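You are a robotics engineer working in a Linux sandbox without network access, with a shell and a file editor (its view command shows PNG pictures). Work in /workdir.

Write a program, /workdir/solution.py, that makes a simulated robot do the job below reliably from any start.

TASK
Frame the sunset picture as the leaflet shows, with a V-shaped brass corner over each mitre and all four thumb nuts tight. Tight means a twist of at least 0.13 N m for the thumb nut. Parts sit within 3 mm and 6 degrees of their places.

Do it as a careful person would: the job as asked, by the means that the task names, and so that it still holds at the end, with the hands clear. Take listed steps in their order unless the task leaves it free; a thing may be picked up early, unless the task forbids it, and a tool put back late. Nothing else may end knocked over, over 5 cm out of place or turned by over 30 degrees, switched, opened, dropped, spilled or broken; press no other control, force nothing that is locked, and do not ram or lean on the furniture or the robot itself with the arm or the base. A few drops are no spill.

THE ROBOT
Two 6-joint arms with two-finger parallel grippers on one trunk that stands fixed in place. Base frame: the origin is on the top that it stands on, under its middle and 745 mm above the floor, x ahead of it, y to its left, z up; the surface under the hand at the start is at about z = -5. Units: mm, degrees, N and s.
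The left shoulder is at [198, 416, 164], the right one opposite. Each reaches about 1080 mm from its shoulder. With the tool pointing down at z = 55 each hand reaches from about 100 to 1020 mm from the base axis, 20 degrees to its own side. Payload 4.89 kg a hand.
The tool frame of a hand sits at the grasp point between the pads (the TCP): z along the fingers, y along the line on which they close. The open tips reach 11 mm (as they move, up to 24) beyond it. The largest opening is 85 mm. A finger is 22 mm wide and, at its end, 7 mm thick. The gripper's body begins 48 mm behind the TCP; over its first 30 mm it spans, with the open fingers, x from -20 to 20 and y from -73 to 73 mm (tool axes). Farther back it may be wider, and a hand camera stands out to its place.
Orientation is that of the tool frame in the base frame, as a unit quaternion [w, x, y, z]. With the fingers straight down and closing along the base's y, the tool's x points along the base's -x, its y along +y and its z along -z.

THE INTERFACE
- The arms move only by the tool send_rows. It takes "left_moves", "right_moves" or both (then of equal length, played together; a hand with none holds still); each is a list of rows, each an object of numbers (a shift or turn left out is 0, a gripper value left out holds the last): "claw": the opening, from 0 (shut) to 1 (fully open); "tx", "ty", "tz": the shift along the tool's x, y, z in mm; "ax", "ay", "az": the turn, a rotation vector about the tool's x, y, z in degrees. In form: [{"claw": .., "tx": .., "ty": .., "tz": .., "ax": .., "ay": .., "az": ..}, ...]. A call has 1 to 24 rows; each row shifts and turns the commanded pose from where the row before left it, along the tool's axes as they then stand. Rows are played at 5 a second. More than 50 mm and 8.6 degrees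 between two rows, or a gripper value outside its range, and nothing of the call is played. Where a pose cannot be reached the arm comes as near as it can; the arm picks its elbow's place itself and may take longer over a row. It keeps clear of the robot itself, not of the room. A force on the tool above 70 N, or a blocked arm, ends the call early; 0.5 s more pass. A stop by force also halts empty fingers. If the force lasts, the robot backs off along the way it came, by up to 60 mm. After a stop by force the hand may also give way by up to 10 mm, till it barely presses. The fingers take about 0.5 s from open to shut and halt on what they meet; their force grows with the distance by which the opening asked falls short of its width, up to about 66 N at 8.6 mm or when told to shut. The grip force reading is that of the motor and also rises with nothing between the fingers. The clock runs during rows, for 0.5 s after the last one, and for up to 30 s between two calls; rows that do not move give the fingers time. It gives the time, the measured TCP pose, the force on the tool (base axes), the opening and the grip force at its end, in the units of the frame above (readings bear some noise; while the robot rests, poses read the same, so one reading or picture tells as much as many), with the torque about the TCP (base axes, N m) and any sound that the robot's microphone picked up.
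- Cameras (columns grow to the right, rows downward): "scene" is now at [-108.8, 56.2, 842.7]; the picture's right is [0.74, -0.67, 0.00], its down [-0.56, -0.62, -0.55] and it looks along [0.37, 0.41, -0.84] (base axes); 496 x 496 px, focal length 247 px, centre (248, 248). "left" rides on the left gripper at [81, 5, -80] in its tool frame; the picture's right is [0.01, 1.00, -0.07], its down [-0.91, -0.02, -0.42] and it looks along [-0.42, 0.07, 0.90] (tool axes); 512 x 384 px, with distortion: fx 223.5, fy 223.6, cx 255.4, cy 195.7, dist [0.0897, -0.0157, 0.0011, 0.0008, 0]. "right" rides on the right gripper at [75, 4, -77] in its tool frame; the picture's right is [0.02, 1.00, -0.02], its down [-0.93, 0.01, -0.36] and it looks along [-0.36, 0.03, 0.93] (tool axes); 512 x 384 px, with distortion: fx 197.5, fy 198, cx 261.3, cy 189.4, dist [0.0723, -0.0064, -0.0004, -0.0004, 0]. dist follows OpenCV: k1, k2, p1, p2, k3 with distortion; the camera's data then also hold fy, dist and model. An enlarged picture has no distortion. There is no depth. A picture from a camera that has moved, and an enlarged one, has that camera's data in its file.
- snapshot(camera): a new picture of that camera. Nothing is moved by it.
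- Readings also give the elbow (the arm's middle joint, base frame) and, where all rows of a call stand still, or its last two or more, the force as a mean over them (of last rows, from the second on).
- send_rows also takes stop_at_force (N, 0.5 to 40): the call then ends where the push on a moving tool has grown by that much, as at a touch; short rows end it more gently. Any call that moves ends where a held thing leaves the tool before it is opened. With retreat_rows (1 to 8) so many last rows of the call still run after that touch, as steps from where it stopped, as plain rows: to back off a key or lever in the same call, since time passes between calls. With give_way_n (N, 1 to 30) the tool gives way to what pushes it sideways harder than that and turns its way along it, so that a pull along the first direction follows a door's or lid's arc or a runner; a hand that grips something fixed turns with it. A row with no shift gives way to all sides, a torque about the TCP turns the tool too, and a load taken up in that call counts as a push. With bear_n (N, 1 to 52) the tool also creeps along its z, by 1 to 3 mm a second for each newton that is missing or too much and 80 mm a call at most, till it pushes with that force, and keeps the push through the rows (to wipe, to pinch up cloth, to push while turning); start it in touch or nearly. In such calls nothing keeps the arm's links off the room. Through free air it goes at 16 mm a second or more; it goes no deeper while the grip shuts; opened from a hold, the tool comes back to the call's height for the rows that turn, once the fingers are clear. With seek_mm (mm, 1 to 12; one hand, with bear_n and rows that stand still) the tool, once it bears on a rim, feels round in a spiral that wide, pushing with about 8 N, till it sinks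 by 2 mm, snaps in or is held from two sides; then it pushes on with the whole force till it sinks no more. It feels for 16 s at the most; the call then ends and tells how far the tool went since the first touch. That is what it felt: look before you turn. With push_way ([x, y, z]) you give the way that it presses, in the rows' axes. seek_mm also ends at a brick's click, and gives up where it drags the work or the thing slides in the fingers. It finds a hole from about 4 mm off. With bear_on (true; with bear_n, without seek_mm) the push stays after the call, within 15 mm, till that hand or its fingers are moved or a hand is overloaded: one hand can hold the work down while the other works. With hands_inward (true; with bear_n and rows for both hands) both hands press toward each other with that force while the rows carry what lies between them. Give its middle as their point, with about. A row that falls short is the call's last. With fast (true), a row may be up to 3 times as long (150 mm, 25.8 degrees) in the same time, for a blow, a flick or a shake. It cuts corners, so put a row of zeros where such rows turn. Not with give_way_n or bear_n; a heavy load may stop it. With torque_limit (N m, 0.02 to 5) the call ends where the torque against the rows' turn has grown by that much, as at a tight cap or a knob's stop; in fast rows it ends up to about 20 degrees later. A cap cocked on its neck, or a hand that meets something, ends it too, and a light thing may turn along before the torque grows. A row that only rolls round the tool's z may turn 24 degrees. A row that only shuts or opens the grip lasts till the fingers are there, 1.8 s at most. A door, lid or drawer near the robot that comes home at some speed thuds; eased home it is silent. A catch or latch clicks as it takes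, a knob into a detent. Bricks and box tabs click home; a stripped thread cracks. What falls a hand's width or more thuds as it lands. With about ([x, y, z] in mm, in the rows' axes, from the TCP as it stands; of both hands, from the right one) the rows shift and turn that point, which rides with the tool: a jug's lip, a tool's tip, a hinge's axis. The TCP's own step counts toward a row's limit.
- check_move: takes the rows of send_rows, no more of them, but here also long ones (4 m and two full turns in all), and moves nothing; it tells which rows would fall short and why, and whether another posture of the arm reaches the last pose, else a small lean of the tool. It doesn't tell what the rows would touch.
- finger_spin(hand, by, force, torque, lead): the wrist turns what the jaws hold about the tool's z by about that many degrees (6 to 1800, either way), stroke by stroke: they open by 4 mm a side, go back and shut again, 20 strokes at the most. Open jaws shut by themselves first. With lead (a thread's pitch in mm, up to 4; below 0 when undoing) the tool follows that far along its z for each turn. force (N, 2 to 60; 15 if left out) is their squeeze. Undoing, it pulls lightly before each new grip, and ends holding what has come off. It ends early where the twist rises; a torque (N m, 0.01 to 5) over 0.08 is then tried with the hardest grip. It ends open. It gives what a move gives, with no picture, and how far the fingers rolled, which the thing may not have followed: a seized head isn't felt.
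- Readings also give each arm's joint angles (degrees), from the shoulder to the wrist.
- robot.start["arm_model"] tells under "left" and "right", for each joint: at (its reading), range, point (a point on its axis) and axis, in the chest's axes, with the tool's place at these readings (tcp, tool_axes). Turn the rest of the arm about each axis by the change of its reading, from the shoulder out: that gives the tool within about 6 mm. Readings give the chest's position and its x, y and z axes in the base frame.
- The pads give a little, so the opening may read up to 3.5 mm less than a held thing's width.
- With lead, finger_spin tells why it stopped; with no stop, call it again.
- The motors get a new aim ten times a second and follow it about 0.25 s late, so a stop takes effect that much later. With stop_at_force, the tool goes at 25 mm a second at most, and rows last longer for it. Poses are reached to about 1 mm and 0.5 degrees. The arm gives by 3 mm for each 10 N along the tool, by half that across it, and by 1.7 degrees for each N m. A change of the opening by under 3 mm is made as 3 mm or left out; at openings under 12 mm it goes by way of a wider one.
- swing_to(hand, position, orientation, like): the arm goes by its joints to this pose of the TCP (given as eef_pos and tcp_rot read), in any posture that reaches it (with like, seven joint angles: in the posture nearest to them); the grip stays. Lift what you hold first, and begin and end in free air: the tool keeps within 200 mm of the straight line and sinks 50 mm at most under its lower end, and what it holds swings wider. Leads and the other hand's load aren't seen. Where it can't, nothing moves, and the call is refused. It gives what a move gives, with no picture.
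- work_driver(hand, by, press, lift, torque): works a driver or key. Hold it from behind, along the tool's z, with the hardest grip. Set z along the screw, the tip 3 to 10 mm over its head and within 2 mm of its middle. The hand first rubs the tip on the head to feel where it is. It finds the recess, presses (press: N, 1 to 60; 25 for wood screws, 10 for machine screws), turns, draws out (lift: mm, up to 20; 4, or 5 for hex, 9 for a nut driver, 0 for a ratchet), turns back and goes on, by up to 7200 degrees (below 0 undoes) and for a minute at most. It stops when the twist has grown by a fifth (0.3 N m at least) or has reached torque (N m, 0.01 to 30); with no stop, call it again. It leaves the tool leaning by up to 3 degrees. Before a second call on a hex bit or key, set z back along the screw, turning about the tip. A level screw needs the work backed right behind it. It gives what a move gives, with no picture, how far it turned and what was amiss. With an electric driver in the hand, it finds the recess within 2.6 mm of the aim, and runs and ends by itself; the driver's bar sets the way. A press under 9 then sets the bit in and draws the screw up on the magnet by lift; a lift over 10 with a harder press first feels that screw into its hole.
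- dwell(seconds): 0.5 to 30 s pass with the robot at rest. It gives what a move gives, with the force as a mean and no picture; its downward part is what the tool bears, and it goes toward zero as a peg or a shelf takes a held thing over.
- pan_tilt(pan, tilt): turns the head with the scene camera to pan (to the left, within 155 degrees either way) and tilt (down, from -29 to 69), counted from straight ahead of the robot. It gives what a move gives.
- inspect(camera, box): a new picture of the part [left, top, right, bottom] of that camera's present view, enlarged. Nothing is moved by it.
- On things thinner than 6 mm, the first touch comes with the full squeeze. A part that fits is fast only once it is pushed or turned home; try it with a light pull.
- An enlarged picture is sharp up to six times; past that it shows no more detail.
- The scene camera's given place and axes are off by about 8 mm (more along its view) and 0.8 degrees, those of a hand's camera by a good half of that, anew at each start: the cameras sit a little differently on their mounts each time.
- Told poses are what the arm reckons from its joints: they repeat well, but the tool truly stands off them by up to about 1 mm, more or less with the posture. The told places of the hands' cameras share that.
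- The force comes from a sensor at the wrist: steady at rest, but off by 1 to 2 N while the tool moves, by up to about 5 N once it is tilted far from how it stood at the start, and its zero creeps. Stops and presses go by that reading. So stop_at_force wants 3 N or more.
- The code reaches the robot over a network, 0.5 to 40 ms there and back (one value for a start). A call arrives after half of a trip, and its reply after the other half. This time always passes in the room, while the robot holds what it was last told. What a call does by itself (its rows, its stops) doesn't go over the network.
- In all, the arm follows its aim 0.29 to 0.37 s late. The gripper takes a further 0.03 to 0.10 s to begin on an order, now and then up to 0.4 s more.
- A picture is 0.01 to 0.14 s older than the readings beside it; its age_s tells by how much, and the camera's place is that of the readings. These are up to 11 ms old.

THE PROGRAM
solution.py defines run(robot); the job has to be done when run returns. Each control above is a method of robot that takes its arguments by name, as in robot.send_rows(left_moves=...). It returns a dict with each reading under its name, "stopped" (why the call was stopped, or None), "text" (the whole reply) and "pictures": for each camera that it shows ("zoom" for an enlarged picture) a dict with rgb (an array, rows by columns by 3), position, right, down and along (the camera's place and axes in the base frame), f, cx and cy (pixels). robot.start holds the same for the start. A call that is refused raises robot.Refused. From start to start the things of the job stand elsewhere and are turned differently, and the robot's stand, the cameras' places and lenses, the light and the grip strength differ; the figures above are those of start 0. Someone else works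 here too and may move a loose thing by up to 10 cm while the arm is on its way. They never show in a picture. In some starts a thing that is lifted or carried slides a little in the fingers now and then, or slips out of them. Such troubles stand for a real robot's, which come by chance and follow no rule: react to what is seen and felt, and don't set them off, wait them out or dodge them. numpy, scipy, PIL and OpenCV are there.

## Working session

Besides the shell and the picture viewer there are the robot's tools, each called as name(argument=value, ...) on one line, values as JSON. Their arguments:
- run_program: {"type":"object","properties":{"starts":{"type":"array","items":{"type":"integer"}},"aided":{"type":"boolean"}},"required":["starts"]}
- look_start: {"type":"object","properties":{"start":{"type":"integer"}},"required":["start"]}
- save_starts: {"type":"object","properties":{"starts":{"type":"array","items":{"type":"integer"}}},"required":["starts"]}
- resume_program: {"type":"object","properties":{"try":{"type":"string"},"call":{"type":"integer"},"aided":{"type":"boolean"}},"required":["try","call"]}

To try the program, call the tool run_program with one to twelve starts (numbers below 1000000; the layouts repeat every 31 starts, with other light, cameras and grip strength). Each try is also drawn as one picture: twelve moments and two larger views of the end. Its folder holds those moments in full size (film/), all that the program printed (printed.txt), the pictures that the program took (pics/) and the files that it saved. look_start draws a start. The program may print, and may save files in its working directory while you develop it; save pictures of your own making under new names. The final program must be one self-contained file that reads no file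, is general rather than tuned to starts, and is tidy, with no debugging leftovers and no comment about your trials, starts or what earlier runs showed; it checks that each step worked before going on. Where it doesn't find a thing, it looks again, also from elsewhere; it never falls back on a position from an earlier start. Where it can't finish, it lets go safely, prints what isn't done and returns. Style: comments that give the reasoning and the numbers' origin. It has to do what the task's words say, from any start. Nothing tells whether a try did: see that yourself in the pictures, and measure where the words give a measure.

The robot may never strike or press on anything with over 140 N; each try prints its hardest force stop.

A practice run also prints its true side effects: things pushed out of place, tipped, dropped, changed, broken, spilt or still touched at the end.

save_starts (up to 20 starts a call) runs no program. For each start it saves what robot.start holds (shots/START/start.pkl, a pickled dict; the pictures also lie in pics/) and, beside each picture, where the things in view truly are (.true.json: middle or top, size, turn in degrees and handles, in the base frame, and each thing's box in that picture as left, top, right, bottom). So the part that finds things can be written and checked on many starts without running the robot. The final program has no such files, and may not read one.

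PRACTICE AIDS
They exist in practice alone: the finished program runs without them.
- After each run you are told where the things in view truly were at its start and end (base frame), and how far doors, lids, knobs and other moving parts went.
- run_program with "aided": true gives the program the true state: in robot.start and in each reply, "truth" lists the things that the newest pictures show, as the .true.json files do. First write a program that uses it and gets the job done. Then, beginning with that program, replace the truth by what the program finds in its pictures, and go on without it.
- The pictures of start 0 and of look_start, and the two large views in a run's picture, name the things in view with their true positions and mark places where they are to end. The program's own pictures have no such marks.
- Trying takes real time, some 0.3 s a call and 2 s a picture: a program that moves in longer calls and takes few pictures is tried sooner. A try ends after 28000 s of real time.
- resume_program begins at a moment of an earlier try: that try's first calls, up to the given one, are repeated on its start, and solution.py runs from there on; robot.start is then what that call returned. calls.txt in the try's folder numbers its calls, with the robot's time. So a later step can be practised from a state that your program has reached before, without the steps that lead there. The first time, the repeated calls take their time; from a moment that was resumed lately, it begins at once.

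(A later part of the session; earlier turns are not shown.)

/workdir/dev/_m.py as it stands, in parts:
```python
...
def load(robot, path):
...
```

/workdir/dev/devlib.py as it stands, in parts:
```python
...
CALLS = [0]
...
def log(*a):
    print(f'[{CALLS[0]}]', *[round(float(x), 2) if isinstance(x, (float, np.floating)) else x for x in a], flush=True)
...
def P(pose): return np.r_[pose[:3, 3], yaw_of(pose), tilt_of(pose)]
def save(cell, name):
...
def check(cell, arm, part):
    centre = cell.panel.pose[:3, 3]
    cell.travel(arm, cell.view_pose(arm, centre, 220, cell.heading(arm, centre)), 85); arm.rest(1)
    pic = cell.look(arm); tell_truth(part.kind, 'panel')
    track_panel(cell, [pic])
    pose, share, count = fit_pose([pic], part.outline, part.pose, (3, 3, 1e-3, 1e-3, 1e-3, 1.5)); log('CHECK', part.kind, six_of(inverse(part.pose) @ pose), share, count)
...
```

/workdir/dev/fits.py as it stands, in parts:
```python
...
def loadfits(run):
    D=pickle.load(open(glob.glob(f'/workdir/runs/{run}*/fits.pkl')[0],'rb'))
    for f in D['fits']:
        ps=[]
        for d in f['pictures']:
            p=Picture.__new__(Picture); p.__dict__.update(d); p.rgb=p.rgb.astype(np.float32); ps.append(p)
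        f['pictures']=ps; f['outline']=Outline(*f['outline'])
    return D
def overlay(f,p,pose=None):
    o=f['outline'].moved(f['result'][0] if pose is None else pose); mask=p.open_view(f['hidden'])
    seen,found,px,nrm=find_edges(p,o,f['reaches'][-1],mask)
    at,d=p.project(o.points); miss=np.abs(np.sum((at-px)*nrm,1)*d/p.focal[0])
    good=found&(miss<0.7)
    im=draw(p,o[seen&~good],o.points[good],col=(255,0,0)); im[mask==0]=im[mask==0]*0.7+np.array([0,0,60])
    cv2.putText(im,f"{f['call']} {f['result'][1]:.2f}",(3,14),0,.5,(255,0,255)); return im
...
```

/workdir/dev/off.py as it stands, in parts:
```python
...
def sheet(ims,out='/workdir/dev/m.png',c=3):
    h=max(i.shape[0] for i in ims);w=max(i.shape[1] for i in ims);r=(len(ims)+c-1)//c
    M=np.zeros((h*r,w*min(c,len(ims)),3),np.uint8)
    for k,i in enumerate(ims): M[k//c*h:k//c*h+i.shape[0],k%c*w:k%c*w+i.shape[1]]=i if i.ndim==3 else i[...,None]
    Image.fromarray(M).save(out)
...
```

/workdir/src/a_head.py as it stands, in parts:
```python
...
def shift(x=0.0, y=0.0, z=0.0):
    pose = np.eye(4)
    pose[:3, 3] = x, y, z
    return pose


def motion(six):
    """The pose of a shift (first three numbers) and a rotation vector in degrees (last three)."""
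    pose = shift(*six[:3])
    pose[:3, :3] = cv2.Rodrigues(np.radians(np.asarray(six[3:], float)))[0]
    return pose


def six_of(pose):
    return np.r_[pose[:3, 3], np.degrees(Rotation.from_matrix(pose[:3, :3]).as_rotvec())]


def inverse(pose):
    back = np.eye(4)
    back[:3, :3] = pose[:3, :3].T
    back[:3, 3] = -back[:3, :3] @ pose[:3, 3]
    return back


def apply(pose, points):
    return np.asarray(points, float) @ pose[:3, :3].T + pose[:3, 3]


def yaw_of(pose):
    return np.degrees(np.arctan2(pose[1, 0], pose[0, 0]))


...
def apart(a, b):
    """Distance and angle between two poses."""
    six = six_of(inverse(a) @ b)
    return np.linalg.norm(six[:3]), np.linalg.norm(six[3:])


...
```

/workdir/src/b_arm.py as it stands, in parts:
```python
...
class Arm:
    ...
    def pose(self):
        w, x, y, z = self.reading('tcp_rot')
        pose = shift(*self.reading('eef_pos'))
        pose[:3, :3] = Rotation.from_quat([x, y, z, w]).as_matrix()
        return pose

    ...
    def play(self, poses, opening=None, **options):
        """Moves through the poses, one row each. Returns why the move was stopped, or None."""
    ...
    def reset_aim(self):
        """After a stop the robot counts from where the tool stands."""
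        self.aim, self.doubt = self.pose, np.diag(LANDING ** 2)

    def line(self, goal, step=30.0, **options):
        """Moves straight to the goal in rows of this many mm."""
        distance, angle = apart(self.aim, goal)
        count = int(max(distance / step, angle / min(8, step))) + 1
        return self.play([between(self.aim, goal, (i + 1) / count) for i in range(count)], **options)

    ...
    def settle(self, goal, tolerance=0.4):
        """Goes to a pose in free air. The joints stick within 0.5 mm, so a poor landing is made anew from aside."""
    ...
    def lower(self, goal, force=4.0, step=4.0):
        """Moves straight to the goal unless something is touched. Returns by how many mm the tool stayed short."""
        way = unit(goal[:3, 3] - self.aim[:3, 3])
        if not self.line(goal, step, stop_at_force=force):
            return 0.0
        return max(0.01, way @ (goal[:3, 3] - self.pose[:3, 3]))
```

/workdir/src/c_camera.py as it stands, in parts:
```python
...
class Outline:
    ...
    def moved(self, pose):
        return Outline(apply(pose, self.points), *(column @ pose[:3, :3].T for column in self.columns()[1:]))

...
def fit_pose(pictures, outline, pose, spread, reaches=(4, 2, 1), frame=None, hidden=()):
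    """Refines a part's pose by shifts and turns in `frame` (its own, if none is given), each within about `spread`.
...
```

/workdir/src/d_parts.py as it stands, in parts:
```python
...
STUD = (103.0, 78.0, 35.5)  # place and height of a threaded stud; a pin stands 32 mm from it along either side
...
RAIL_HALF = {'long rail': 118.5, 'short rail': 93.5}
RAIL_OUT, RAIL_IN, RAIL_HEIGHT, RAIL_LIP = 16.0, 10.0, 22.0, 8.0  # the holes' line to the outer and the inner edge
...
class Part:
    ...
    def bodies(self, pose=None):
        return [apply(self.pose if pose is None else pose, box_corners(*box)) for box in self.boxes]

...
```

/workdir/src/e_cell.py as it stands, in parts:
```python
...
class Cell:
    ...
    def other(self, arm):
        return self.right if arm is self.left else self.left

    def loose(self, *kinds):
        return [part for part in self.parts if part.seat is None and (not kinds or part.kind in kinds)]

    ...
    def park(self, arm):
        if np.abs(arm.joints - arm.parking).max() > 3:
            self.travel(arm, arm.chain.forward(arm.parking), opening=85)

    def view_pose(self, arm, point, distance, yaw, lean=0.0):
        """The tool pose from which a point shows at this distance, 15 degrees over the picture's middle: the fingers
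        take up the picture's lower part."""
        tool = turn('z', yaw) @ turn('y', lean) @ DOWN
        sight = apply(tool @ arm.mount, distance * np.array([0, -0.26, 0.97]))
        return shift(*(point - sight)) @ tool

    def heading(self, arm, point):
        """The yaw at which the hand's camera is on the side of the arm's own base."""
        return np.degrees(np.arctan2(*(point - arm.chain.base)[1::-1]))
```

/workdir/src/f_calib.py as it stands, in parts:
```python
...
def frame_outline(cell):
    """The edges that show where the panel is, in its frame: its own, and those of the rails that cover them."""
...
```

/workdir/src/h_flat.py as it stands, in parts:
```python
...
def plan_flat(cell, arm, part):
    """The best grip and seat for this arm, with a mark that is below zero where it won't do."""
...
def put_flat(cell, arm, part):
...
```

```bash
cd /workdir; cat src/h_flat.py; cat dev/devlib.py; cat dev/m2.py; cat dev/b.sh build.sh
```

```text
# ---------------------------------------------------------------------------------------------------------------------
# The parts that lie flat: they are taken from above and lowered straight onto their seats

HOVER = 55.0  # a carried part's underside over the panel (nominal), clear of the studs


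def seats_of(kind, scale):
    """The places for a kind of part on the panel. Each entry lists the turns in which the part fits there."""
    if kind in THICKNESS:
        return [[lying(0, 0, LEVEL[kind] * scale, yaw) for yaw in (0, 180)]]
    if kind in RAIL_HALF:
        yaws, out = ((0, 180), STUD[1]) if kind == 'long rail' else ((90, 270), STUD[0])
        return [[turn('z', yaw) @ shift(y=out * scale)] for yaw in yaws]
    studs = zip(rectangle(STUD[0] * scale, STUD[1] * scale), (180, 270, 0, 90))
    if kind == 'corner':
        return [[lying(x, y, RAIL_HEIGHT * scale, yaw)] for (x, y), yaw in studs]
    return [[lying(x, y, (RAIL_HEIGHT + BRASS) * scale, yaw + more) for more in range(0, 360, 30)] for (x, y), yaw in studs]


def grips_of(part):
    """The width that the fingers close on, and the tool's poses on the part, each with a cost."""
    s, kind = part.scale, part.kind
    if kind in BAR:  # across the middle of a long side; the tips reach a little under it
        width, low = BAR[kind] * s, {'spacer': -1.0, 'mount': -2.0}[kind]
        places = [(lying(x, side * (SHEET[1] * s - width / 2), 0, yaw), abs(x) / 10)
                  for side in (-1, 1) for x in (0, -20, 20) for yaw in (0, 180)]
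    elif kind in RAIL_HALF:  # by its lip, so that the inner finger stays over the pane
        width, low = (RAIL_OUT + RAIL_IN) * s, (RAIL_HEIGHT - RAIL_LIP) * s + 1.5
        places = [(lying(x, (RAIL_OUT - RAIL_IN) / 2 * s, 0, yaw), abs(x) / 5) for x in (0, -20, 20) for yaw in (0, 180)]
    elif kind == 'corner':  # across a leg, with the knee toward the camera
        width, low, out = 2 * LEG_HALF * s, -0.3, LEG_HALF * s + 17
        places = [(lying(-out, 0, 0, 180), 0), (lying(0, -out, 0, 270), 0)]
    else:
        width, low = 2 * NUT_RADIUS * s, 4.0
        places = [(lying(0, 0, 0, yaw), 0) for yaw in range(0, 360, 30)]
    return width, [(shift(z=low + tip_reach(width)) @ place @ DOWN, cost) for place, cost in places]


def finger_room(cell, part, tool, opening):
    points = apply(tool, finger_points(opening))
    return min([other.distance(points).min() for other in [cell.panel, *cell.parts] if other is not part], default=99)


def free_seats(cell, kind):
    taken = [part.seat[:2, 3] for part in cell.seated(kind)]
    return [turns for turns in seats_of(kind, cell.scale)
            if not any(np.linalg.norm(turns[0][:2, 3] - place) < 20 for place in taken)]


def plan_flat(cell, arm, part):
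    """The best grip and seat for this arm, with a mark that is below zero where it won't do."""
    width, grips = grips_of(part)
    plans = []
    for grip, cost in grips:
        load = apply(inverse(grip), part.hull())
        tool = part.pose @ grip
        take = min(cell.ease(arm, tool), cell.ease(arm, shift(z=60) @ tool), 4 * finger_room(cell, part, tool, width + 8))
        for turns in free_seats(cell, part.kind):
            for seat in turns[:1] if part.kind == 'nut' else turns:
                put = cell.ease(arm, cell.panel.pose @ shift(z=10) @ seat @ grip, load)
                plans.append((min(take, put) + 0.01 * (take + put) - cost, grip, seat))
    return max(plans, key=lambda plan: plan[0])


def track_panel(cell, pictures, hidden=()):
    pose, share, count = fit_pose(pictures, frame_outline(cell), cell.panel.pose, (3, 3, 1e-3, 1e-3, 1e-3, 1.5), hidden=hidden)
    log('panel', six_of(inverse(cell.panel.pose) @ pose)[[0, 1, 5]], share, count)
    set_panel(cell, pose)
    return share, count


def look_at(cell, arm, part):
    """A picture of a part, enlarged if the part is a small one, and the plain picture."""
    arm.rest(1)
    picture = cell.look(arm)
    if part.kind in ('corner', 'nut'):
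        return cell.look(arm, np.concatenate(part.bodies())[:, None] + box_corners((-8, -8, 0), (8, 8, 0)), picture), picture
    return picture, picture


def take_flat(cell, arm, part):
    centre = apply(part.pose, part.boxes.mean((0, 1)))
    if part.kind in BAR:
        pictures = []
        for yaw, aside in ((0, -45), (0, 45)):
            heading = cell.heading(arm, centre)
            cell.travel(arm, shift(*apply(part.pose, [aside, 0, 0]) - part.pose[:3, 3]) @ cell.view_pose(arm, centre, 230, heading + yaw), 85)
            pictures.append(look_at(cell, arm, part)[0])
        pose, share, count = fit_pose(pictures, part.outline, part.pose, (5, 5, 4, 4, 4, 3), (10, 6, 3, 1.5, 1))
        log(part.kind, six_of(inverse(part.pose) @ pose), share, count)
        part.pose = pose
    mark, grip, seat = plan_flat(cell, arm, part)
    log('plan', mark, P(grip), P(seat))
    width = grips_of(part)[0]
    above = {'corner': 25, 'nut': 35}.get(part.kind, 50)
    cell.travel(arm, shift(z=above) @ part.pose @ grip, 85 if part.kind in ('corner', 'nut') else width + 30)
    picture = look_at(cell, arm, part)[0]
    if refresh(cell, part):
        return take_flat(cell, arm, part)
    spread = (3, 3, 1e-3, 1e-3, 1e-3, 1e-3 if part.kind == 'nut' else 3)
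    pose, share, count = fit_pose([picture], part.outline, part.pose, spread, (5, 3, 1.5, 1))
    log(part.kind, six_of(inverse(part.pose) @ pose), share, count)
    part.pose = pose
    tool = part.pose @ grip
    arm.line(tool @ shift(z=-16), opening=width + 10)
    short = arm.lower(tool, force=4, step=4)
    if short:
        arm.line(arm.aim @ shift(z=-0.3))
    arm.rest(1)
    grip = grip @ shift(*(inverse(tool) @ arm.pose)[:3, 3] * [1, 0, 1])  # the fingers centre the part
    arm.grip(width - 4 if part.kind in BAR else 0)
    log('short', short, 'opening', arm.opening, width, arm.reading('grip_force'), arm.force)
    arm.play([shift(z=up) @ arm.aim for up in (3, 8, 16, 28, 45)])
    log('opening', arm.opening, arm.force)
    arm.load = apply(inverse(grip), part.hull())
    return grip, seat, width


def overlook(cell, arm, tool):
    """A tool pose (panel frame) drawn inward till the camera is well over the panel and sees its edges all round."""
    camera = (tool @ arm.mount)[:2, 3]
    return cell.panel.pose @ shift(*(np.clip(camera, (-65, -40), (65, 40)) - camera)) @ tool


def from_tool(arm, picture):
    """The picture with its camera placed in the tool's frame, in which a held part stands still."""
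    picture, back = copy.copy(picture), inverse(arm.pose)
    picture.pose, picture.hidden = back @ picture.pose, [apply(back, body) for body in picture.hidden]
    return picture


def aim_flat(cell, arm, part, grip, seat):
    """Carries the part over its seat, measuring the panel on the way, and the part in the fingers."""
    hover = shift(z=HOVER * cell.scale - seat[2, 3]) @ seat @ grip
    cell.travel(arm, overlook(cell, arm, hover))
    part.pose = arm.pose @ inverse(grip)
    close, picture = look_at(cell, arm, part)
    track_panel(cell, [picture], part.bodies())
    pictures = [from_tool(arm, close)]
    arm.line(cell.panel.pose @ shift(z=-10) @ hover, 20)
    part.pose = arm.pose @ inverse(grip)
    pictures.append(from_tool(arm, look_at(cell, arm, part)[0]))
    fingers = shift(z=tip_reach(arm.opening) - 3)
    roll = 1.0 if part.kind in BAR else 0.1
    spread = (0.5, 0.3, 0.2, 1e-3, 1e-3, 1e-3) if part.kind == 'nut' else (0.5, 0.3, 0.2, roll, 0.15, 0.15)
    pose, share, count = fit_pose(pictures, part.outline.solid(), inverse(grip), spread, (2.5, 1.5, 1), frame=fingers)
    log('in hand', six_of(inverse(fingers) @ pose @ grip @ fingers), share, count)
    return inverse(pose)


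def put_flat(cell, arm, part):
    grip, seat, width = take_flat(cell, arm, part)
    grip = aim_flat(cell, arm, part, grip, seat)
    s = cell.scale
    goal = cell.panel.pose @ seat @ grip
    if part.kind == 'nut':
        return screw_nut(cell, arm, part, goal, seat)
    arm.settle(shift(z=(STUD[2] + 3) * s - seat[2, 3]) @ goal)
    log('settled', six_of(inverse(goal) @ arm.pose), arm.force)
    for force in (8, 12, 16):
        arm.lower(shift(z=goal[2, 3] - 2 - arm.aim[2, 3]) @ arm.aim, force, step=3)
        short = arm.pose[2, 3] - goal[2, 3]
        log('short', short, six_of(inverse(goal) @ arm.pose), arm.force)
        if short < 2:
            break
    arm.load = np.zeros((0, 3))
    arm.grip(width + 8)
    arm.rise(35, 12)
    part.seat, part.pose = seat, cell.panel.pose @ seat


def screw_nut(cell, arm, part, goal, seat):
    s = cell.scale
    arm.settle(shift(z=(STUD[2] + 3) * s - seat[2, 3]) @ goal)
    log('settled', six_of(inverse(goal) @ arm.pose), arm.force)
    short = arm.lower(goal, force=4, step=2)
    arm.rest(2)
    log('short', short, six_of(inverse(goal) @ arm.pose), arm.force)
    arm.load = np.zeros((0, 3))
    part.seat, part.pose = seat, cell.panel.pose @ seat
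    save(cell, 'nut_on')
    for by in (360, 720, 1800, 1800):
        reply = cell.call('finger_spin', hand=arm.name, by=by, force=15, torque=0.2, lead=0.8)
        log(by, six_of(inverse(goal) @ arm.pose), {k: v for k, v in reply.items() if k not in ('text', 'truth', 'pictures') and not k.startswith(('right', 'chest', 'head'))})
        log(reply['text'][:300])
        cell.look(arm)
        tell_truth('nut')
        if reply['stopped']:
            break
    arm.reset_aim()
    arm.rise(40)

import pickle, os, time, traceback
np.set_printoptions(suppress=True, precision=2, linewidth=170)
SHOTS = []
CALLS = [0]
TRUTH = {}
def log(*a):
    print(f'[{CALLS[0]}]', *[round(float(x), 2) if isinstance(x, (float, np.floating)) else x for x in a], flush=True)
_call = Cell.call
def call(self, name, **kw):
    CALLS[0] += 1
    r = _call(self, name, **kw)
    if r.get('truth'): TRUTH['now'] = r['truth']
    for line in r.get('text', '').split('\n'):
        if any(w in line.lower() for w in ('sound', 'heard', 'left the', 'slid', 'short', 'thud', 'crack', 'click')): log('   TEXT', line[:200])
    return r
Cell.call = call
def P(pose): return np.r_[pose[:3, 3], yaw_of(pose), tilt_of(pose)]
def save(cell, name):
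    robot, readings = cell.robot, cell.readings
    cell.robot = None; cell.readings = {k: v for k, v in readings.items() if k not in ('pictures', 'truth')}
    d = {k: (v if not isinstance(v, (Arm, Part)) else None) for k, v in cell.__dict__.items()}
    part = lambda p: dict(kind=p.kind, pose=p.pose, scale=p.scale, seat=p.seat, extra={k: v for k, v in p.__dict__.items() if not k.startswith('nominal')})
    state = dict(cell={k: v for k, v in d.items() if k not in ('parts', 'held', 'left', 'right', 'panel', 'robot')}, parts=[part(p) for p in cell.parts], panel=part(cell.panel) if cell.panel else None,
                 arms={a.name: {k: v for k, v in a.__dict__.items() if k not in ('cell', 'chain')} for a in (cell.left, cell.right)}, calls=CALLS[0], start=START[0])
    pickle.dump(state, open(f'state_{name}.pkl', 'wb'))
    cell.robot, cell.readings = robot, readings
    log('SAVED', name)
START = [None]
def load(robot, path):
    state = pickle.load(open(path, 'rb'))
    class Fake: start = state['start']
    cell = Cell(Fake); cell.robot = robot; START[0] = state['start']
    cell.__dict__.update(state['cell']); cell.readings.update(robot.start or {})
    def part(d):
        p = Part(d['kind'], d['pose'], d['scale']); p.__dict__.update(d['extra']); return p
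    cell.parts = [part(d) for d in state['parts']]; cell.panel = part(state['panel']) if state['panel'] else None
    for a in (cell.left, cell.right): a.__dict__.update(state['arms'][a.name])
    CALLS[0] = state['calls']; cell.part = None
    return cell
NAMES = {'frame back panel': 'panel', 'sunset picture': 'picture', 'black spacer': 'spacer', 'cream window mount': 'mount', 'clear pane': 'pane',
         'long frame rail': 'long rail', 'short frame rail': 'short rail', 'brass corner': 'corner', 'thumb nut': 'nut'}
def truth_pose(t, s):
    k = NAMES[t['name']]; T = lying(*t['centre'], t['yaw'])
    if k == 'panel': return T @ shift(z=(13 - 24.25) * s)
    if k in ('picture', 'pane') and t['tilt'] > 45: return T @ turn('x', 90) @ shift(z=-1.5 * s)
    if k in THICKNESS: return T @ shift(z=-THICKNESS[k] / 2 * s)
    if k in RAIL_HALF: return T @ turn('z', 180) @ shift(0, -3 * s, -11 * s)
    if k == 'corner': return T @ turn('z', 180) @ shift(17.5 * s, 17.5 * s, -2 * s)
    return T @ shift(z=-6.75 * s)
def from_truth(cell, things):
    s = [t for t in things if t['name'] == 'frame back panel'][0]['size'][0] / 238
    cell.scale = s
    for t in things:
        if t['name'] in NAMES:
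            p = Part(NAMES[t['name']], truth_pose(t, s), s)
            if p.kind == 'panel': cell.panel = p
            else: cell.parts.append(p)
        if t['name'] == 'framing leaflet': cell.leaflet = lying(*t['centre'][:2], t['foot_top_z'][0], t['yaw'] + 90) @ shift(-t['size'][1] / 2)
def tell_truth(*kinds):
    for t in TRUTH.get('now', []):
        if NAMES.get(t['name']) in kinds: log('   truth', t['name'], t['centre'], t['yaw'], t['tilt'], t['foot_top_z'])
DEBUG = []
def draw(picture, outline=None, points=None, k=1, col=(255, 0, 255)):
    im = np.clip(picture.rgb, 0, 255).astype(np.uint8).copy()
    for pts, c in ((outline.points if outline is not None else None, col), (points, (0, 255, 0))):
        if pts is None: continue
        px, d = picture.project(np.asarray(pts, float))
        for p in px[d > 5]: cv2.circle(im, tuple(np.round(p * 8).astype(int)), 4, c, -1, cv2.LINE_AA, 3)
    return im
FITS = []
_fit_pose = fit_pose
def fit_pose(pictures, outline, pose, spread, reaches=(4, 2, 1), frame=None, hidden=()):
    r = _fit_pose(pictures, outline, pose, spread, reaches, frame, hidden)
    FITS.append(dict(call=CALLS[0], pictures=[dict(p.__dict__, rgb=p.rgb.astype(np.uint8)) for p in pictures], outline=outline.columns(), pose=pose, spread=spread, reaches=reaches, frame=frame, hidden=hidden, result=r))
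    return r
def dump():
    pickle.dump(dict(fits=FITS, debug=DEBUG), open('fits.pkl', 'wb'))
def scene_shot(cell, points):
    d = cell.call('snapshot', camera='scene')['pictures']['scene']; p = Picture(d)
    px = p.project(points)[0]; m = (px.min(0) + px.max(0)) / 2; h = max(42, (px.max(0) - px.min(0)).max() / 2 + 5); m = np.clip(m, h, 496 - h)
    cell.call('inspect', camera='scene', box=[int(v) for v in np.r_[m - h, m + h]])
def check(cell, arm, part):
    centre = cell.panel.pose[:3, 3]
    cell.travel(arm, cell.view_pose(arm, centre, 220, cell.heading(arm, centre)), 85); arm.rest(1)
    pic = cell.look(arm); tell_truth(part.kind, 'panel')
    track_panel(cell, [pic])
    pose, share, count = fit_pose([pic], part.outline, part.pose, (3, 3, 1e-3, 1e-3, 1e-3, 1.5)); log('CHECK', part.kind, six_of(inverse(part.pose) @ pose), share, count)
def guarded(f):
    def run(robot):
        try: f(robot)
        except Exception: traceback.print_exc(file=__import__('sys').stdout)
        dump()
    return run
def refresh(cell, part):
    c = [truth_pose(t, cell.scale) for t in TRUTH.get('now', []) if NAMES.get(t['name']) == part.kind]
    c = [p for p in c if all(np.linalg.norm(p[:3, 3] - o.pose[:3, 3]) > 8 for o in cell.parts if o is not part)]
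    if not c: return False
    p = min(c, key=lambda p: np.linalg.norm(p[:3, 3] - part.pose[:3, 3]))
    if np.linalg.norm(p[:3, 3] - part.pose[:3, 3]) > 5 or (part.kind != 'nut' and apart(p, part.pose)[1] > 5):
        log('MOVED', part.kind, P(part.pose), P(p)); part.pose = p; return True
    return False
@guarded
def run(robot):
    cell=load(robot,'/workdir/runs/017_start27/state_1.pkl')
    cell.choose_parking(); log(cell.left.parking, cell.right.parking)
    part=cell.loose('short rail')[0]
    log(plan_flat(cell,cell.left,part)[0],plan_flat(cell,cell.right,part)[0])
    cell.park(cell.left); arm=cell.right
    calibrate(cell,arm); log(P(cell.panel.pose))
    log('pane height',feel_height(cell,arm,(0,0),14*cell.scale))
    cell.part=part; put_flat(cell,arm,part); check(cell,arm,part); save(cell,'rails')
    cell.park(arm); arm=cell.left
    for i,kind in enumerate(('corner','corner','corner','corner')):
        part=cell.loose(kind)[0]; cell.part=part
        put_flat(cell,arm,part)
        check(cell,arm,part)
        cell.part=None
        save(cell,f'{i}')
#!/bin/bash
cd /workdir; cat dev/devlib.py dev/$1.py > dev/_m.py; ./build.sh dev/_m.py
#!/bin/bash
# ./build.sh [dev main file]  -> solution.py
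cd /workdir
cat src/[a-y]_*.py ${1:-src/z_main.py} > solution.py
python3 -m py_compile solution.py && wc -l solution.py
```

resume_program(try="017_start27", call=195, aided=true)

```text
start 27: the program ran to its end; ended at 362 s after 48 calls; force stops 0; side effects: none; picture: runs/018_start27/film.png
truly, at the start (base frame, mm): frame back panel middle [340.0, 141.0, 24.0], turned -92.0 degrees; sunset picture middle [375.0, 596.0, 86.0], turned -5.0 degrees; black spacer middle [305.0, 403.0, 13.0], turned -93.0 degrees; cream window mount middle [495.0, 402.0, 12.0], turned -90.0 degrees; clear pane middle [371.0, 548.0, 86.0], turned -5.0 degrees; long frame rail middle [339.0, -29.0, 10.0], turned -6.0 degrees; short frame rail middle [307.0, -150.0, 10.0], turned -10.0 degrees; long frame rail middle [329.0, -95.0, 10.0], turned -7.0 degrees; short frame rail middle [47.0, -178.0, 10.0], turned 61.0 degrees; brass corner middle [198.0, -243.0, 12.0], turned 79.0 degrees; brass corner middle [275.0, -250.0, 12.0], turned 96.0 degrees; brass corner middle [357.0, -249.0, 12.0], turned 92.0 degrees; brass corner middle [439.0, -255.0, 12.0], turned -83.0 degrees; thumb nut middle [165.0, -2.0, 5.0], turned 77.0 degrees; thumb nut middle [509.0, -19.0, 5.0], turned -178.0 degrees; thumb nut middle [493.0, -53.0, 5.0], turned 61.0 degrees
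truly, at the end (base frame, mm): frame back panel middle [340.0, 141.0, 24.0], turned -93.0 degrees; sunset picture middle [340.0, 141.0, 14.0], turned -93.0 degrees; cream window mount middle [340.0, 140.0, 23.0], turned -93.0 degrees; clear pane middle [340.0, 141.0, 26.0], turned -93.0 degrees; long frame rail middle [428.0, 136.0, 24.0], turned 88.0 degrees; short frame rail middle [345.0, 255.0, 24.0], turned 178.0 degrees; long frame rail middle [252.0, 144.0, 24.0], turned -92.0 degrees; short frame rail middle [334.0, 26.0, 37.0], turned -3.0 degrees; brass corner middle [198.0, -243.0, 12.0], turned 79.0 degrees; brass corner middle [275.0, -250.0, 12.0], turned 96.0 degrees; brass corner middle [357.0, -249.0, 12.0], turned 92.0 degrees; brass corner middle [439.0, -255.0, 12.0], turned -83.0 degrees; thumb nut middle [165.0, -2.0, 5.0], turned 77.0 degrees; thumb nut middle [509.0, -19.0, 5.0], turned -178.0 degrees; thumb nut middle [493.0, -53.0, 5.0], turned 61.0 degrees; thumb nut middle [487.0, -109.0, 5.0], turned -21.0 degrees
[195] [-53.96 -23.85  96.15  72.3   90.   -23.96] [-53.96 -23.86  96.15  72.29  90.   -23.96]
[195] 3.79 6.62
[214] calibration right 6 [ 0.84 -2.81  1.52 -0.17  0.31 -0.1  -0.36 -0.26 -0.52 -0.04  1.08  0.05] 0.95
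[214] [339.81 139.75  11.68 -92.38   0.  ]
[218] pane height -0.38
[218] plan 6.62 [-20.     3.25  40.37  -0.     0.  ] [111.55  -0.     0.   -90.     0.  ]
[221] short rail [ 0.25  0.39 -0.   -0.   -0.   -0.45] 1.0 205
[225] short 0.0 opening 28.1 28.16 77.2 [0.  0.1 1.6]
[226] opening 28.1 [-0.3  0.3 -0.7]
[229] panel [-0.34 -0.49 -0.22] 0.98 103
[232] in hand [ 0.51 -0.52  0.51 -0.    0.17  0.14] 0.99 248
[233]    settle [ 0.07 -0.14 -0.28  0.11  0.05  0.29] [ 0.01 -0.08 -0.07]
[233] settled [ -0.05  -0.14 -41.98   0.11   0.05   0.29] [ 0.   0.3 -0.5]
[234] short 9.98 [-0.36 -0.02 -9.98 -0.33  1.09  0.17] [0.1 0.  1.5]
[235] short 9.88 [-0.25  0.17 -9.88  0.01  0.86  0.06] [0.4 0.  1.8]
[236] short 9.98 [-0.15  0.17 -9.98 -0.1   0.74  0.06] [-0.1 -0.3  1.5]
[241]    truth frame back panel [340.0, 141.0, 24.0] -93.0 0 [-2.0, 50.0]
[241]    truth short frame rail [345.0, 255.0, 24.0] 178.0 0 [12.0, 36.0]
[241]    truth short frame rail [334.0, 26.0, 37.0] -3.0 7 [12.0, 61.0]
[241] panel [0.22 0.32 0.31] 0.97 280
[241] CHECK short rail [-1.85  3.7  -0.   -0.   -0.    2.13] 0.88 33
[241] SAVED rails
[242] plan -70.55 [-26.48   0.    23.97  -0.     0.  ] [111.55 -84.47  23.83 -90.     0.  ]
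[243]    TEXT left hand out of reach, approached as far as the arm can: row 21 (row 21: the arm would meet the other arm; short by 17.0 mm and 1.0 degrees)
Traceback (most recent call last):
  File "solution.py", line 1264, in run
    try: f(robot)
         ~^^^^^^^
  File "solution.py", line 1289, in run
    put_flat(cell,arm,part)
    ~~~~~~~~^^^^^^^^^^^^^^^
  File "solution.py", line 1134, in put_flat
    grip, seat, width = take_flat(cell, arm, part)
                        ~~~~~~~~~^^^^^^^^^^^^^^^^^
  File "solution.py", line 1078, in take_flat
    cell.travel(arm, shift(z=above) @ part.pose @ grip, 85 if part.kind in ('corner', 'nut') else width + 30)
    ~~~~~~~~~~~^^^^^^^^^^^^^^^^^^^^^^^^^^^^^^^^^^^^^^^^^^^^^^^^^^^^^^^^^^^^^^^^^^^^^^^^^^^^^^^^^^^^^^^^^^^^^^
  File "solution.py", line 771, in travel
    raise Trouble(f'the {arm.name} arm stopped {distance:.0f} mm short of {goal[:3, 3].round()}: {stopped}')
<run_path>.Trouble: the left arm stopped 110 mm short of [ 218. -239.   59.]: None
```

```bash
cd /workdir; cat dev/fits.py; cat runs/018_start27/calls.txt | tail -50 | cut -c1-150; python3 dev/fits.py 018_start27 229,232,241 2
```

```text
# python3 dev/fits.py run [indices|all] [cols]
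import sys
exec(open('/workdir/dev/off.py').read())
def loadfits(run):
    D=pickle.load(open(glob.glob(f'/workdir/runs/{run}*/fits.pkl')[0],'rb'))
    for f in D['fits']:
        ps=[]
        for d in f['pictures']:
            p=Picture.__new__(Picture); p.__dict__.update(d); p.rgb=p.rgb.astype(np.float32); ps.append(p)
        f['pictures']=ps; f['outline']=Outline(*f['outline'])
    return D
def overlay(f,p,pose=None):
    o=f['outline'].moved(f['result'][0] if pose is None else pose); mask=p.open_view(f['hidden'])
    seen,found,px,nrm=find_edges(p,o,f['reaches'][-1],mask)
    at,d=p.project(o.points); miss=np.abs(np.sum((at-px)*nrm,1)*d/p.focal[0])
    good=found&(miss<0.7)
    im=draw(p,o[seen&~good],o.points[good],col=(255,0,0)); im[mask==0]=im[mask==0]*0.7+np.array([0,0,60])
    cv2.putText(im,f"{f['call']} {f['result'][1]:.2f}",(3,14),0,.5,(255,0,255)); return im
if __name__=='__main__':
    D=loadfits(sys.argv[1]); calls=[int(c) for c in sys.argv[2].split(',')] if len(sys.argv)>2 and sys.argv[2]!='all' else None
    sheet([overlay(f,p) for f in D['fits'] if calls is None or f['call'] in calls for p in f['pictures']],c=int(sys.argv[3]) if len(sys.argv)>3 else 3)
194 287.6 s send_rows
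195 287.6 s snapshot
196 291.5 s send_rows
197 294.6 s send_rows
198 295.5 s send_rows
199 295.5 s snapshot
200 297.4 s send_rows
201 298.3 s send_rows
202 298.3 s snapshot
203 301.1 s send_rows
204 302.0 s send_rows
205 302.0 s snapshot
206 304.4 s send_rows
207 305.3 s send_rows
208 305.3 s snapshot
209 309.5 s send_rows
210 310.3 s send_rows
211 310.4 s snapshot
212 313.3 s send_rows
213 314.2 s send_rows
214 314.2 s snapshot
215 317.8 s send_rows
216 318.7 s send_rows
217 320.9 s send_rows
218 321.8 s send_rows
219 325.1 s send_rows
220 326.0 s send_rows
221 326.1 s snapshot
222 327.2 s send_rows
223 328.9 s send_rows
224 329.8 s send_rows
225 330.8 s send_rows
226 332.5 s send_rows
227 335.8 s send_rows
228 336.7 s send_rows
229 336.7 s snapshot
230 338.1 s send_rows
231 338.9 s send_rows
232 339.0 s snapshot
233 339.9 s send_rows
234 343.2 s send_rows
235 344.5 s send_rows
236 345.9 s send_rows
237 347.0 s send_rows
238 348.2 s send_rows
239 350.7 s send_rows
240 351.6 s send_rows
241 351.6 s snapshot
242 356.8 s send_rows
243 361.9 s send_rows
```

View /workdir/dev/m.png

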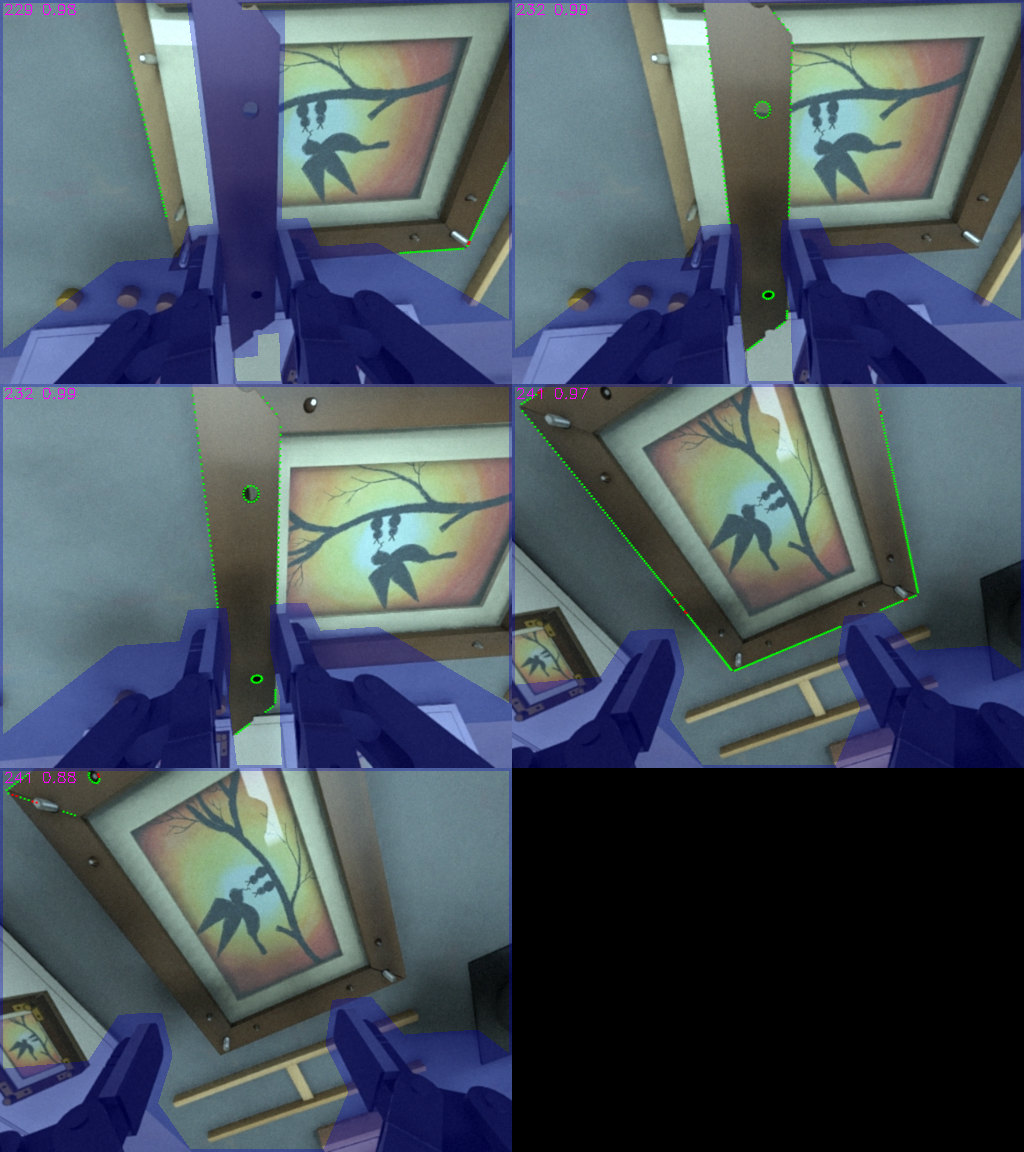

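```bash
cd /workdir; cat dev/off.py; cat > /tmp/t1.py <<'E'
import sys; sys.argv=['x']
src=open('/workdir/dev/fits.py').read().split("if __name__")[0]; exec(src)
D=loadfits('018_start27'); F={}
for f in D['fits']: F.setdefault(f['call'],[]).append(f)
st=pickle.load(open('/workdir/runs/018_start27/state_rails.pkl','rb'))
err=st['arms']['right']['camera_error']; s=st['cell']['scale']
p0=F[229][0]['pose']; print(p0[:3,3],yaw_of(p0))
over=F[229][0]['pictures'][0]; hid1=F[229][0]['hidden']
h=F[232][0]['pictures'][1]; T=h.told@motion(err)@inverse(h.pose)
hov=copy.copy(h); hov.pose=T@h.pose; hov.hidden=[apply(T,b) for b in h.hidden]
rail=Part('short rail',T@F[232][0]['result'][0],s); hov.hidden+=rail.bodies(); over.hidden+=hid1
chk=F[241][0]['pictures'][0]
rails=[Part(d['kind'],d['pose'],s) for d in st['parts'] if d['kind'] in RAIL_HALF]
for r,d in zip(rails,[d for d in st['parts'] if d['kind'] in RAIL_HALF]): r.seat=d['seat']
rails=[r for r in rails if not (r.kind=='short rail' and r.seat[0,3]>0)]
def outl(solid):
    o=Part('panel',p0,s).outline
    for r in rails:
        local=apply(inverse(r.seat),o.points); o=o[local[:,1]<-RAIL_IN*s-8]
    for r in rails:
        e=r.outline; e=e[(np.abs(e.outward[:,1])>0.99)&(e.wall[:,2]<0)]
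        if solid: e=e+e[e.outward[:,1]<0].solid()[len(e[e.outward[:,1]<0].points):]
        o+=e.moved(r.seat)
    return o
ims=[]
for name,ps in (('over',[over]),('hover',[hov]),('both',[over,hov]),('check',[chk])):
    for solid in (0,1):
        for z in (1e-3,0.6):
            r=fit_pose(ps,outl(solid),p0,(3,3,z,1e-3,1e-3,1.5)); print(name,solid,z,six_of(inverse(p0)@r[0])[[0,1,2,5]],r[1:])
    if len(ps)==1: ims.append(overlay(dict(outline=outl(1),result=r,hidden=(),reaches=(1,),call=name),ps[0]))
sheet(ims,c=2)
E
python3 /tmp/t1.py
```

```text
# offline helpers: from dev.off import *
import sys,os,pickle,glob,json
exec(''.join(open(f).read() for f in sorted(glob.glob('/workdir/src/[a-y]_*.py'))))
exec(open('/workdir/dev/devlib.py').read())
from PIL import Image,ImageDraw
def draw(picture,outline=None,points=None,k=1,col=(255,0,255)):
    im=np.clip(picture.rgb,0,255).astype(np.uint8).copy()
    if k!=1: im=cv2.resize(im,None,fx=k,fy=k,interpolation=cv2.INTER_CUBIC)
    for pts,c in ((outline.points if outline is not None else None,col),(points,(0,255,0))):
        if pts is None: continue
        px,d=picture.project(np.asarray(pts,float))
        for p in px[d>5]: cv2.circle(im,tuple(np.round(((p+.5)*k-.5)*8).astype(int)),4,c,-1,cv2.LINE_AA,3)
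    return im
def sheet(ims,out='/workdir/dev/m.png',c=3):
    h=max(i.shape[0] for i in ims);w=max(i.shape[1] for i in ims);r=(len(ims)+c-1)//c
    M=np.zeros((h*r,w*min(c,len(ims)),3),np.uint8)
    for k,i in enumerate(ims): M[k//c*h:k//c*h+i.shape[0],k%c*w:k%c*w+i.shape[1]]=i if i.ndim==3 else i[...,None]
    Image.fromarray(M).save(out)
def rectify(picture,frame,xr,yr,step=0.5):
    xs,ys=np.meshgrid(np.arange(*xr,step),np.arange(*yr,step)[::-1])
    px,d=picture.project(apply(frame,np.stack([xs,ys,0*xs],-1)))
    im=picture.colours(px); im[(px<0).any(-1)|(px>picture.size-1).any(-1)]=0
    return np.clip(im,0,255).astype(np.uint8)
[339.81 139.75  11.68] -92.38470786683838
over 0 0.001 [-0.34 -0.49 -0.   -0.22] (np.float64(0.9805825242718447), 103)
over 0 0.6 [-0.36 -0.18 -0.19 -0.12] (np.float64(0.9805825242718447), 103)
over 1 0.001 [-0.39  0.5  -0.   -0.21] (np.float64(0.6739130434782609), 230)
over 1 0.6 [-0.5   0.12  0.28 -0.35] (np.float64(0.7675438596491229), 228)
hover 0 0.001 [ 0.   -0.18 -0.   -0.04] (np.float64(1.0), 29)
hover 0 0.6 [ 0.   -0.18 -0.   -0.04] (np.float64(1.0), 29)
hover 1 0.001 [-1.9  -0.44  0.   -0.23] (np.float64(0.8321167883211679), 137)
hover 1 0.6 [-1.52 -0.5   0.19 -0.14] (np.float64(0.8394160583941606), 137)
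both 0 0.001 [-0.33 -0.37 -0.   -0.19] (np.float64(0.9848484848484849), 132)
both 0 0.6 [-0.36 -0.1  -0.19 -0.11] (np.float64(0.9848484848484849), 132)
both 1 0.001 [-0.4  -0.35  0.   -0.22] (np.float64(0.7458100558659218), 358)
both 1 0.6 [-0.57 -0.47  0.37 -0.1 ] (np.float64(0.7450424929178471), 353)
check 0 0.001 [-0.13 -0.17  0.    0.1 ] (np.float64(0.9742647058823529), 272)
check 0 0.6 [ 0.26 -0.26  0.52  0.04] (np.float64(0.9889705882352942), 272)
check 1 0.001 [-0.35  0.06  0.    0.05] (np.float64(0.6521739130434783), 506)
check 1 0.6 [ 0.24 -0.25  0.67  0.04] (np.float64(0.7579365079365079), 504)
```

```bash
cd /workdir; python3 - <<'E'
import re
p='src/h_flat.py'; t=open(p).read()
t=t.replace('''    pose, share, count = fit_pose(pictures, frame_outline(cell), cell.panel.pose, (3, 3, 1e-3, 1e-3, 1e-3, 1.5), hidden=hidden)
    log('panel', six_of(inverse(cell.panel.pose) @ pose)[[0, 1, 5]], share, count)
''','''    pose, share, count = fit_pose(pictures, frame_outline(cell), cell.panel.pose, (3, 3, 0.5, 1e-3, 1e-3, 1.5), hidden=hidden)
    log('panel', six_of(inverse(cell.panel.pose) @ pose)[[0, 1, 2, 5]], share, count)
    pose[2, 3] = cell.panel.pose[2, 3]
''')
t=t.replace('''    arm.settle(shift(z=(STUD[2] + 3) * s - seat[2, 3]) @ goal)
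    log('settled', six_of(inverse(goal) @ arm.pose), arm.force)
    for force in (8, 12, 16):
''','''    if part.kind in RAIL_HALF:
        out = (cell.panel.pose @ seat)[:3, 1]
        goal = shift(*(BIAS[0] * (cell.panel.pose @ seat)[:3, 0])) @ goal
        arm.line(shift(*(7 * out + [0, 0, 27 * s])) @ goal, 15)
        arm.lower(shift(*(7 * out + [0, 0, 16.5 * s])) @ goal, 3, 3)
        for d in (4, 3, 2, 1, 0):
            arm.play([shift(*(d * out + [0, 0, 16.5 * s])) @ goal] * 3)
            log('in', d, six_of(inverse(goal) @ arm.pose), arm.force, arm.torque)
    else:
        arm.settle(shift(z=(STUD[2] + 3) * s - seat[2, 3]) @ goal)
    log('settled', six_of(inverse(goal) @ arm.pose), arm.force)
    for force in (8, 12, 16):
''')
open(p,'w').write(t)
p='dev/devlib.py'; t=open(p).read()
t=t.replace("    CALLS[0] = state['calls']; cell.part = None\n","""    for a in (cell.left, cell.right):
        if apart(a.aim, a.pose)[0] > 2: a.reset_aim()
    CALLS[0] = state['calls']; cell.part = None
""")
t+="BIAS = [0.0]\n"
t=t.replace("cell.view_pose(arm, centre, 220, cell.heading(arm, centre))","cell.view_pose(arm, centre, 260, cell.heading(arm, centre))")
open(p,'w').write(t)
E
cat > dev/m2.py <<'E'
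def pick_arm(cell, part):
    marks=[plan_flat(cell,a,part)[0] for a in (cell.left,cell.right)]; log(part.kind, P(part.pose), marks)
    arm=cell.left if marks[0]>min(15,marks[1]-1) else cell.right
    cell.park(cell.other(arm)); return arm
@guarded
def run(robot):
    cell=load(robot,'/workdir/runs/018_start27/state_rails.pkl'); CALLS[0]=218
    old=pickle.load(open('/workdir/runs/017_start27/state_1.pkl','rb'))
    for p,d in zip(cell.parts,old['parts']):
        if d['seat'] is None: p.seat=None; p.pose=d['pose']
    part=cell.loose('short rail')[0]; arm=cell.right; BIAS[0]=1.5
    cell.part=part; put_flat(cell,arm,part); check(cell,arm,part); save(cell,'rails')
    for i,kind in enumerate(('corner','corner','corner','corner')):
        part=cell.loose(kind)[0]; cell.part=part; arm=pick_arm(cell,part)
        put_flat(cell,arm,part)
        check(cell,arm,part)
        cell.part=None
        save(cell,f'{i}')
E
dev/b.sh m2
```

```text
1306 solution.py
```

resume_program(try="018_start27", call=218, aided=true)

```text
start 27: the program ran to its end; ended at 486 s after 133 calls; force stops 0; side effects: none; picture: runs/019_start27/film.png
truly, at the start (base frame, mm): frame back panel middle [340.0, 141.0, 24.0], turned -92.0 degrees; sunset picture middle [375.0, 596.0, 86.0], turned -5.0 degrees; black spacer middle [305.0, 403.0, 13.0], turned -93.0 degrees; cream window mount middle [495.0, 402.0, 12.0], turned -90.0 degrees; clear pane middle [371.0, 548.0, 86.0], turned -5.0 degrees; long frame rail middle [339.0, -29.0, 10.0], turned -6.0 degrees; short frame rail middle [307.0, -150.0, 10.0], turned -10.0 degrees; long frame rail middle [329.0, -95.0, 10.0], turned -7.0 degrees; short frame rail middle [47.0, -178.0, 10.0], turned 61.0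 degrees; brass corner middle [198.0, -243.0, 12.0], turned 79.0 degrees; brass corner middle [275.0, -250.0, 12.0], turned 96.0 degrees; brass corner middle [357.0, -249.0, 12.0], turned 92.0 degrees; brass corner middle [439.0, -255.0, 12.0], turned -83.0 degrees; thumb nut middle [165.0, -2.0, 5.0], turned 77.0 degrees; thumb nut middle [509.0, -19.0, 5.0], turned -178.0 degrees; thumb nut middle [493.0, -53.0, 5.0], turned 61.0 degrees
truly, at the end (base frame, mm): frame back panel middle [340.0, 141.0, 24.0], turned -92.0 degrees; sunset picture middle [340.0, 141.0, 14.0], turned -93.0 degrees; cream window mount middle [340.0, 140.0, 23.0], turned -92.0 degrees; clear pane middle [339.0, 141.0, 26.0], turned -93.0 degrees; long frame rail middle [428.0, 136.0, 24.0], turned 88.0 degrees; short frame rail middle [345.0, 255.0, 24.0], turned 178.0 degrees; long frame rail middle [251.0, 144.0, 24.0], turned -92.0 degrees; short frame rail middle [334.0, 26.0, 24.0], turned -2.0 degrees; brass corner middle [198.0, -243.0, 12.0], turned 79.0 degrees; brass corner middle [401.0, 44.0, 38.0], turned 88.0 degrees; brass corner middle [408.0, 231.0, 38.0], turned 177.0 degrees; brass corner middle [277.0, 236.0, 38.0], turned -93.0 degrees; thumb nut middle [165.0, -2.0, 5.0], turned 77.0 degrees; thumb nut middle [509.0, -19.0, 5.0], turned -178.0 degrees; thumb nut middle [493.0, -53.0, 5.0], turned 61.0 degrees; thumb nut middle [487.0, -109.0, 5.0], turned -21.0 degrees
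 30.6 [  0.   -26.48  23.97  90.     0.  ] [-111.55   84.47   23.83   90.      0.  ]
[303] corner [ 0.39 -0.07 -0.    0.   -0.   -0.44] 0.87 151
[307] short 0.0 opening 19.6 18.95 76.9 [ 0.3 -1.4  0.9]
[308] opening 19.6 [ 0.2 -0.3 -0.9]
[312] panel [-1.02  0.67  1.26 -0.05] 1.0 136
[316] in hand [ 0.16  0.01 -0.1  -0.   -0.02  0.02] 0.98 279
[317]    settle [0.27 0.46 0.25 0.08 0.22 0.19] [0.07 0.17 0.01]
[318]    settle [-0.14  0.28  0.05  0.08  0.22  0.28] [-0.06  0.09  0.  ]
[318] settled [ -0.14   0.28 -17.82   0.08   0.22   0.28] [-0.1 -0.2 -0.3]
[319] short 1.62 [ 0.05 -0.03 -1.62 -0.    0.14  0.28] [ 0.6 -0.6  0.5]
[324]    truth frame back panel [340.0, 141.0, 24.0] -93.0 0 [-2.0, 50.0]
[324]    truth brass corner [198.0, -243.0, 12.0] 79.0 0 [10.0, 14.0]
[324]    truth brass corner [401.0, 44.0, 38.0] 87.0 0 [36.0, 40.0]
[324]    truth brass corner [409.0, 231.0, 38.0] 177.0 0 [36.0, 40.0]
[324]    truth brass corner [439.0, -255.0, 12.0] -83.0 0 [10.0, 14.0]
[324] panel [ 1.35 -0.42  0.79 -0.14] 0.81 363
[324] CHECK corner [ 0.45  1.51  0.    0.   -0.    0.03] 0.83 118
[324] SAVED 2
[324] corner [ 417.86 -238.48    9.83   97.      0.  ] [np.float64(28.10289533911206), np.float64(-34.35604167859063)]
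[324] plan 28.1 [  0.   -26.48  23.97  90.     0.  ] [-111.55  -84.47   23.83  180.      0.  ]
[328] corner [-0.69 -0.31  0.    0.    0.   -0.06] 0.99 151
[332] short 0.0 opening 19.6 18.95 76.5 [0.2 0.2 0.9]
[333] opening 19.6 [ 0.2 -0.6 -0.7]
[337] panel [-0.6  -1.73 -0.04  0.02] 1.0 101
[341] in hand [ 0.24 -0.35 -0.24  0.05  0.1  -0.08] 0.94 291
[342]    settle [-0.13 -0.54 -0.1  -0.06  0.22 -0.21] [-0.01 -0.15 -0.11]
[343]    settle [-0.82 -0.21  0.3  -0.06  0.22 -0.21] [-0.2  -0.08  0.05]
[344]    settle [ 0.08 -0.25  0.1  -0.06  0.1   0.25] [ 0.01 -0.03 -0.02]
[344] settled [  0.05  -0.24 -17.77  -0.06   0.1    0.25] [ 0.3 -0.3 -0.4]
[345] short 14.07 [ -0.43   0.08 -14.07  -0.06   0.1    0.25] [ 2.3 -0.4  1.1]
[346] short 0.47 [-0.8   0.29 -0.46 -0.07 -0.13  0.13] [2.1 0.5 6.9]
[351]    truth frame back panel [340.0, 141.0, 24.0] -92.0 0 [-2.0, 50.0]
[351]    truth brass corner [198.0, -243.0, 12.0] 79.0 0 [10.0, 14.0]
[351]    truth brass corner [401.0, 44.0, 38.0] 88.0 0 [36.0, 40.0]
[351]    truth brass corner [408.0, 231.0, 38.0] 177.0 0 [36.0, 40.0]
[351]    truth brass corner [277.0, 236.0, 38.0] -93.0 0 [36.0, 41.0]
[351] panel [0.52 1.17 0.73 0.18] 0.72 361
[351] CHECK corner [ 1.12  0.27  0.   -0.    0.   -0.33] 1.0 30
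[351] SAVED 3
```

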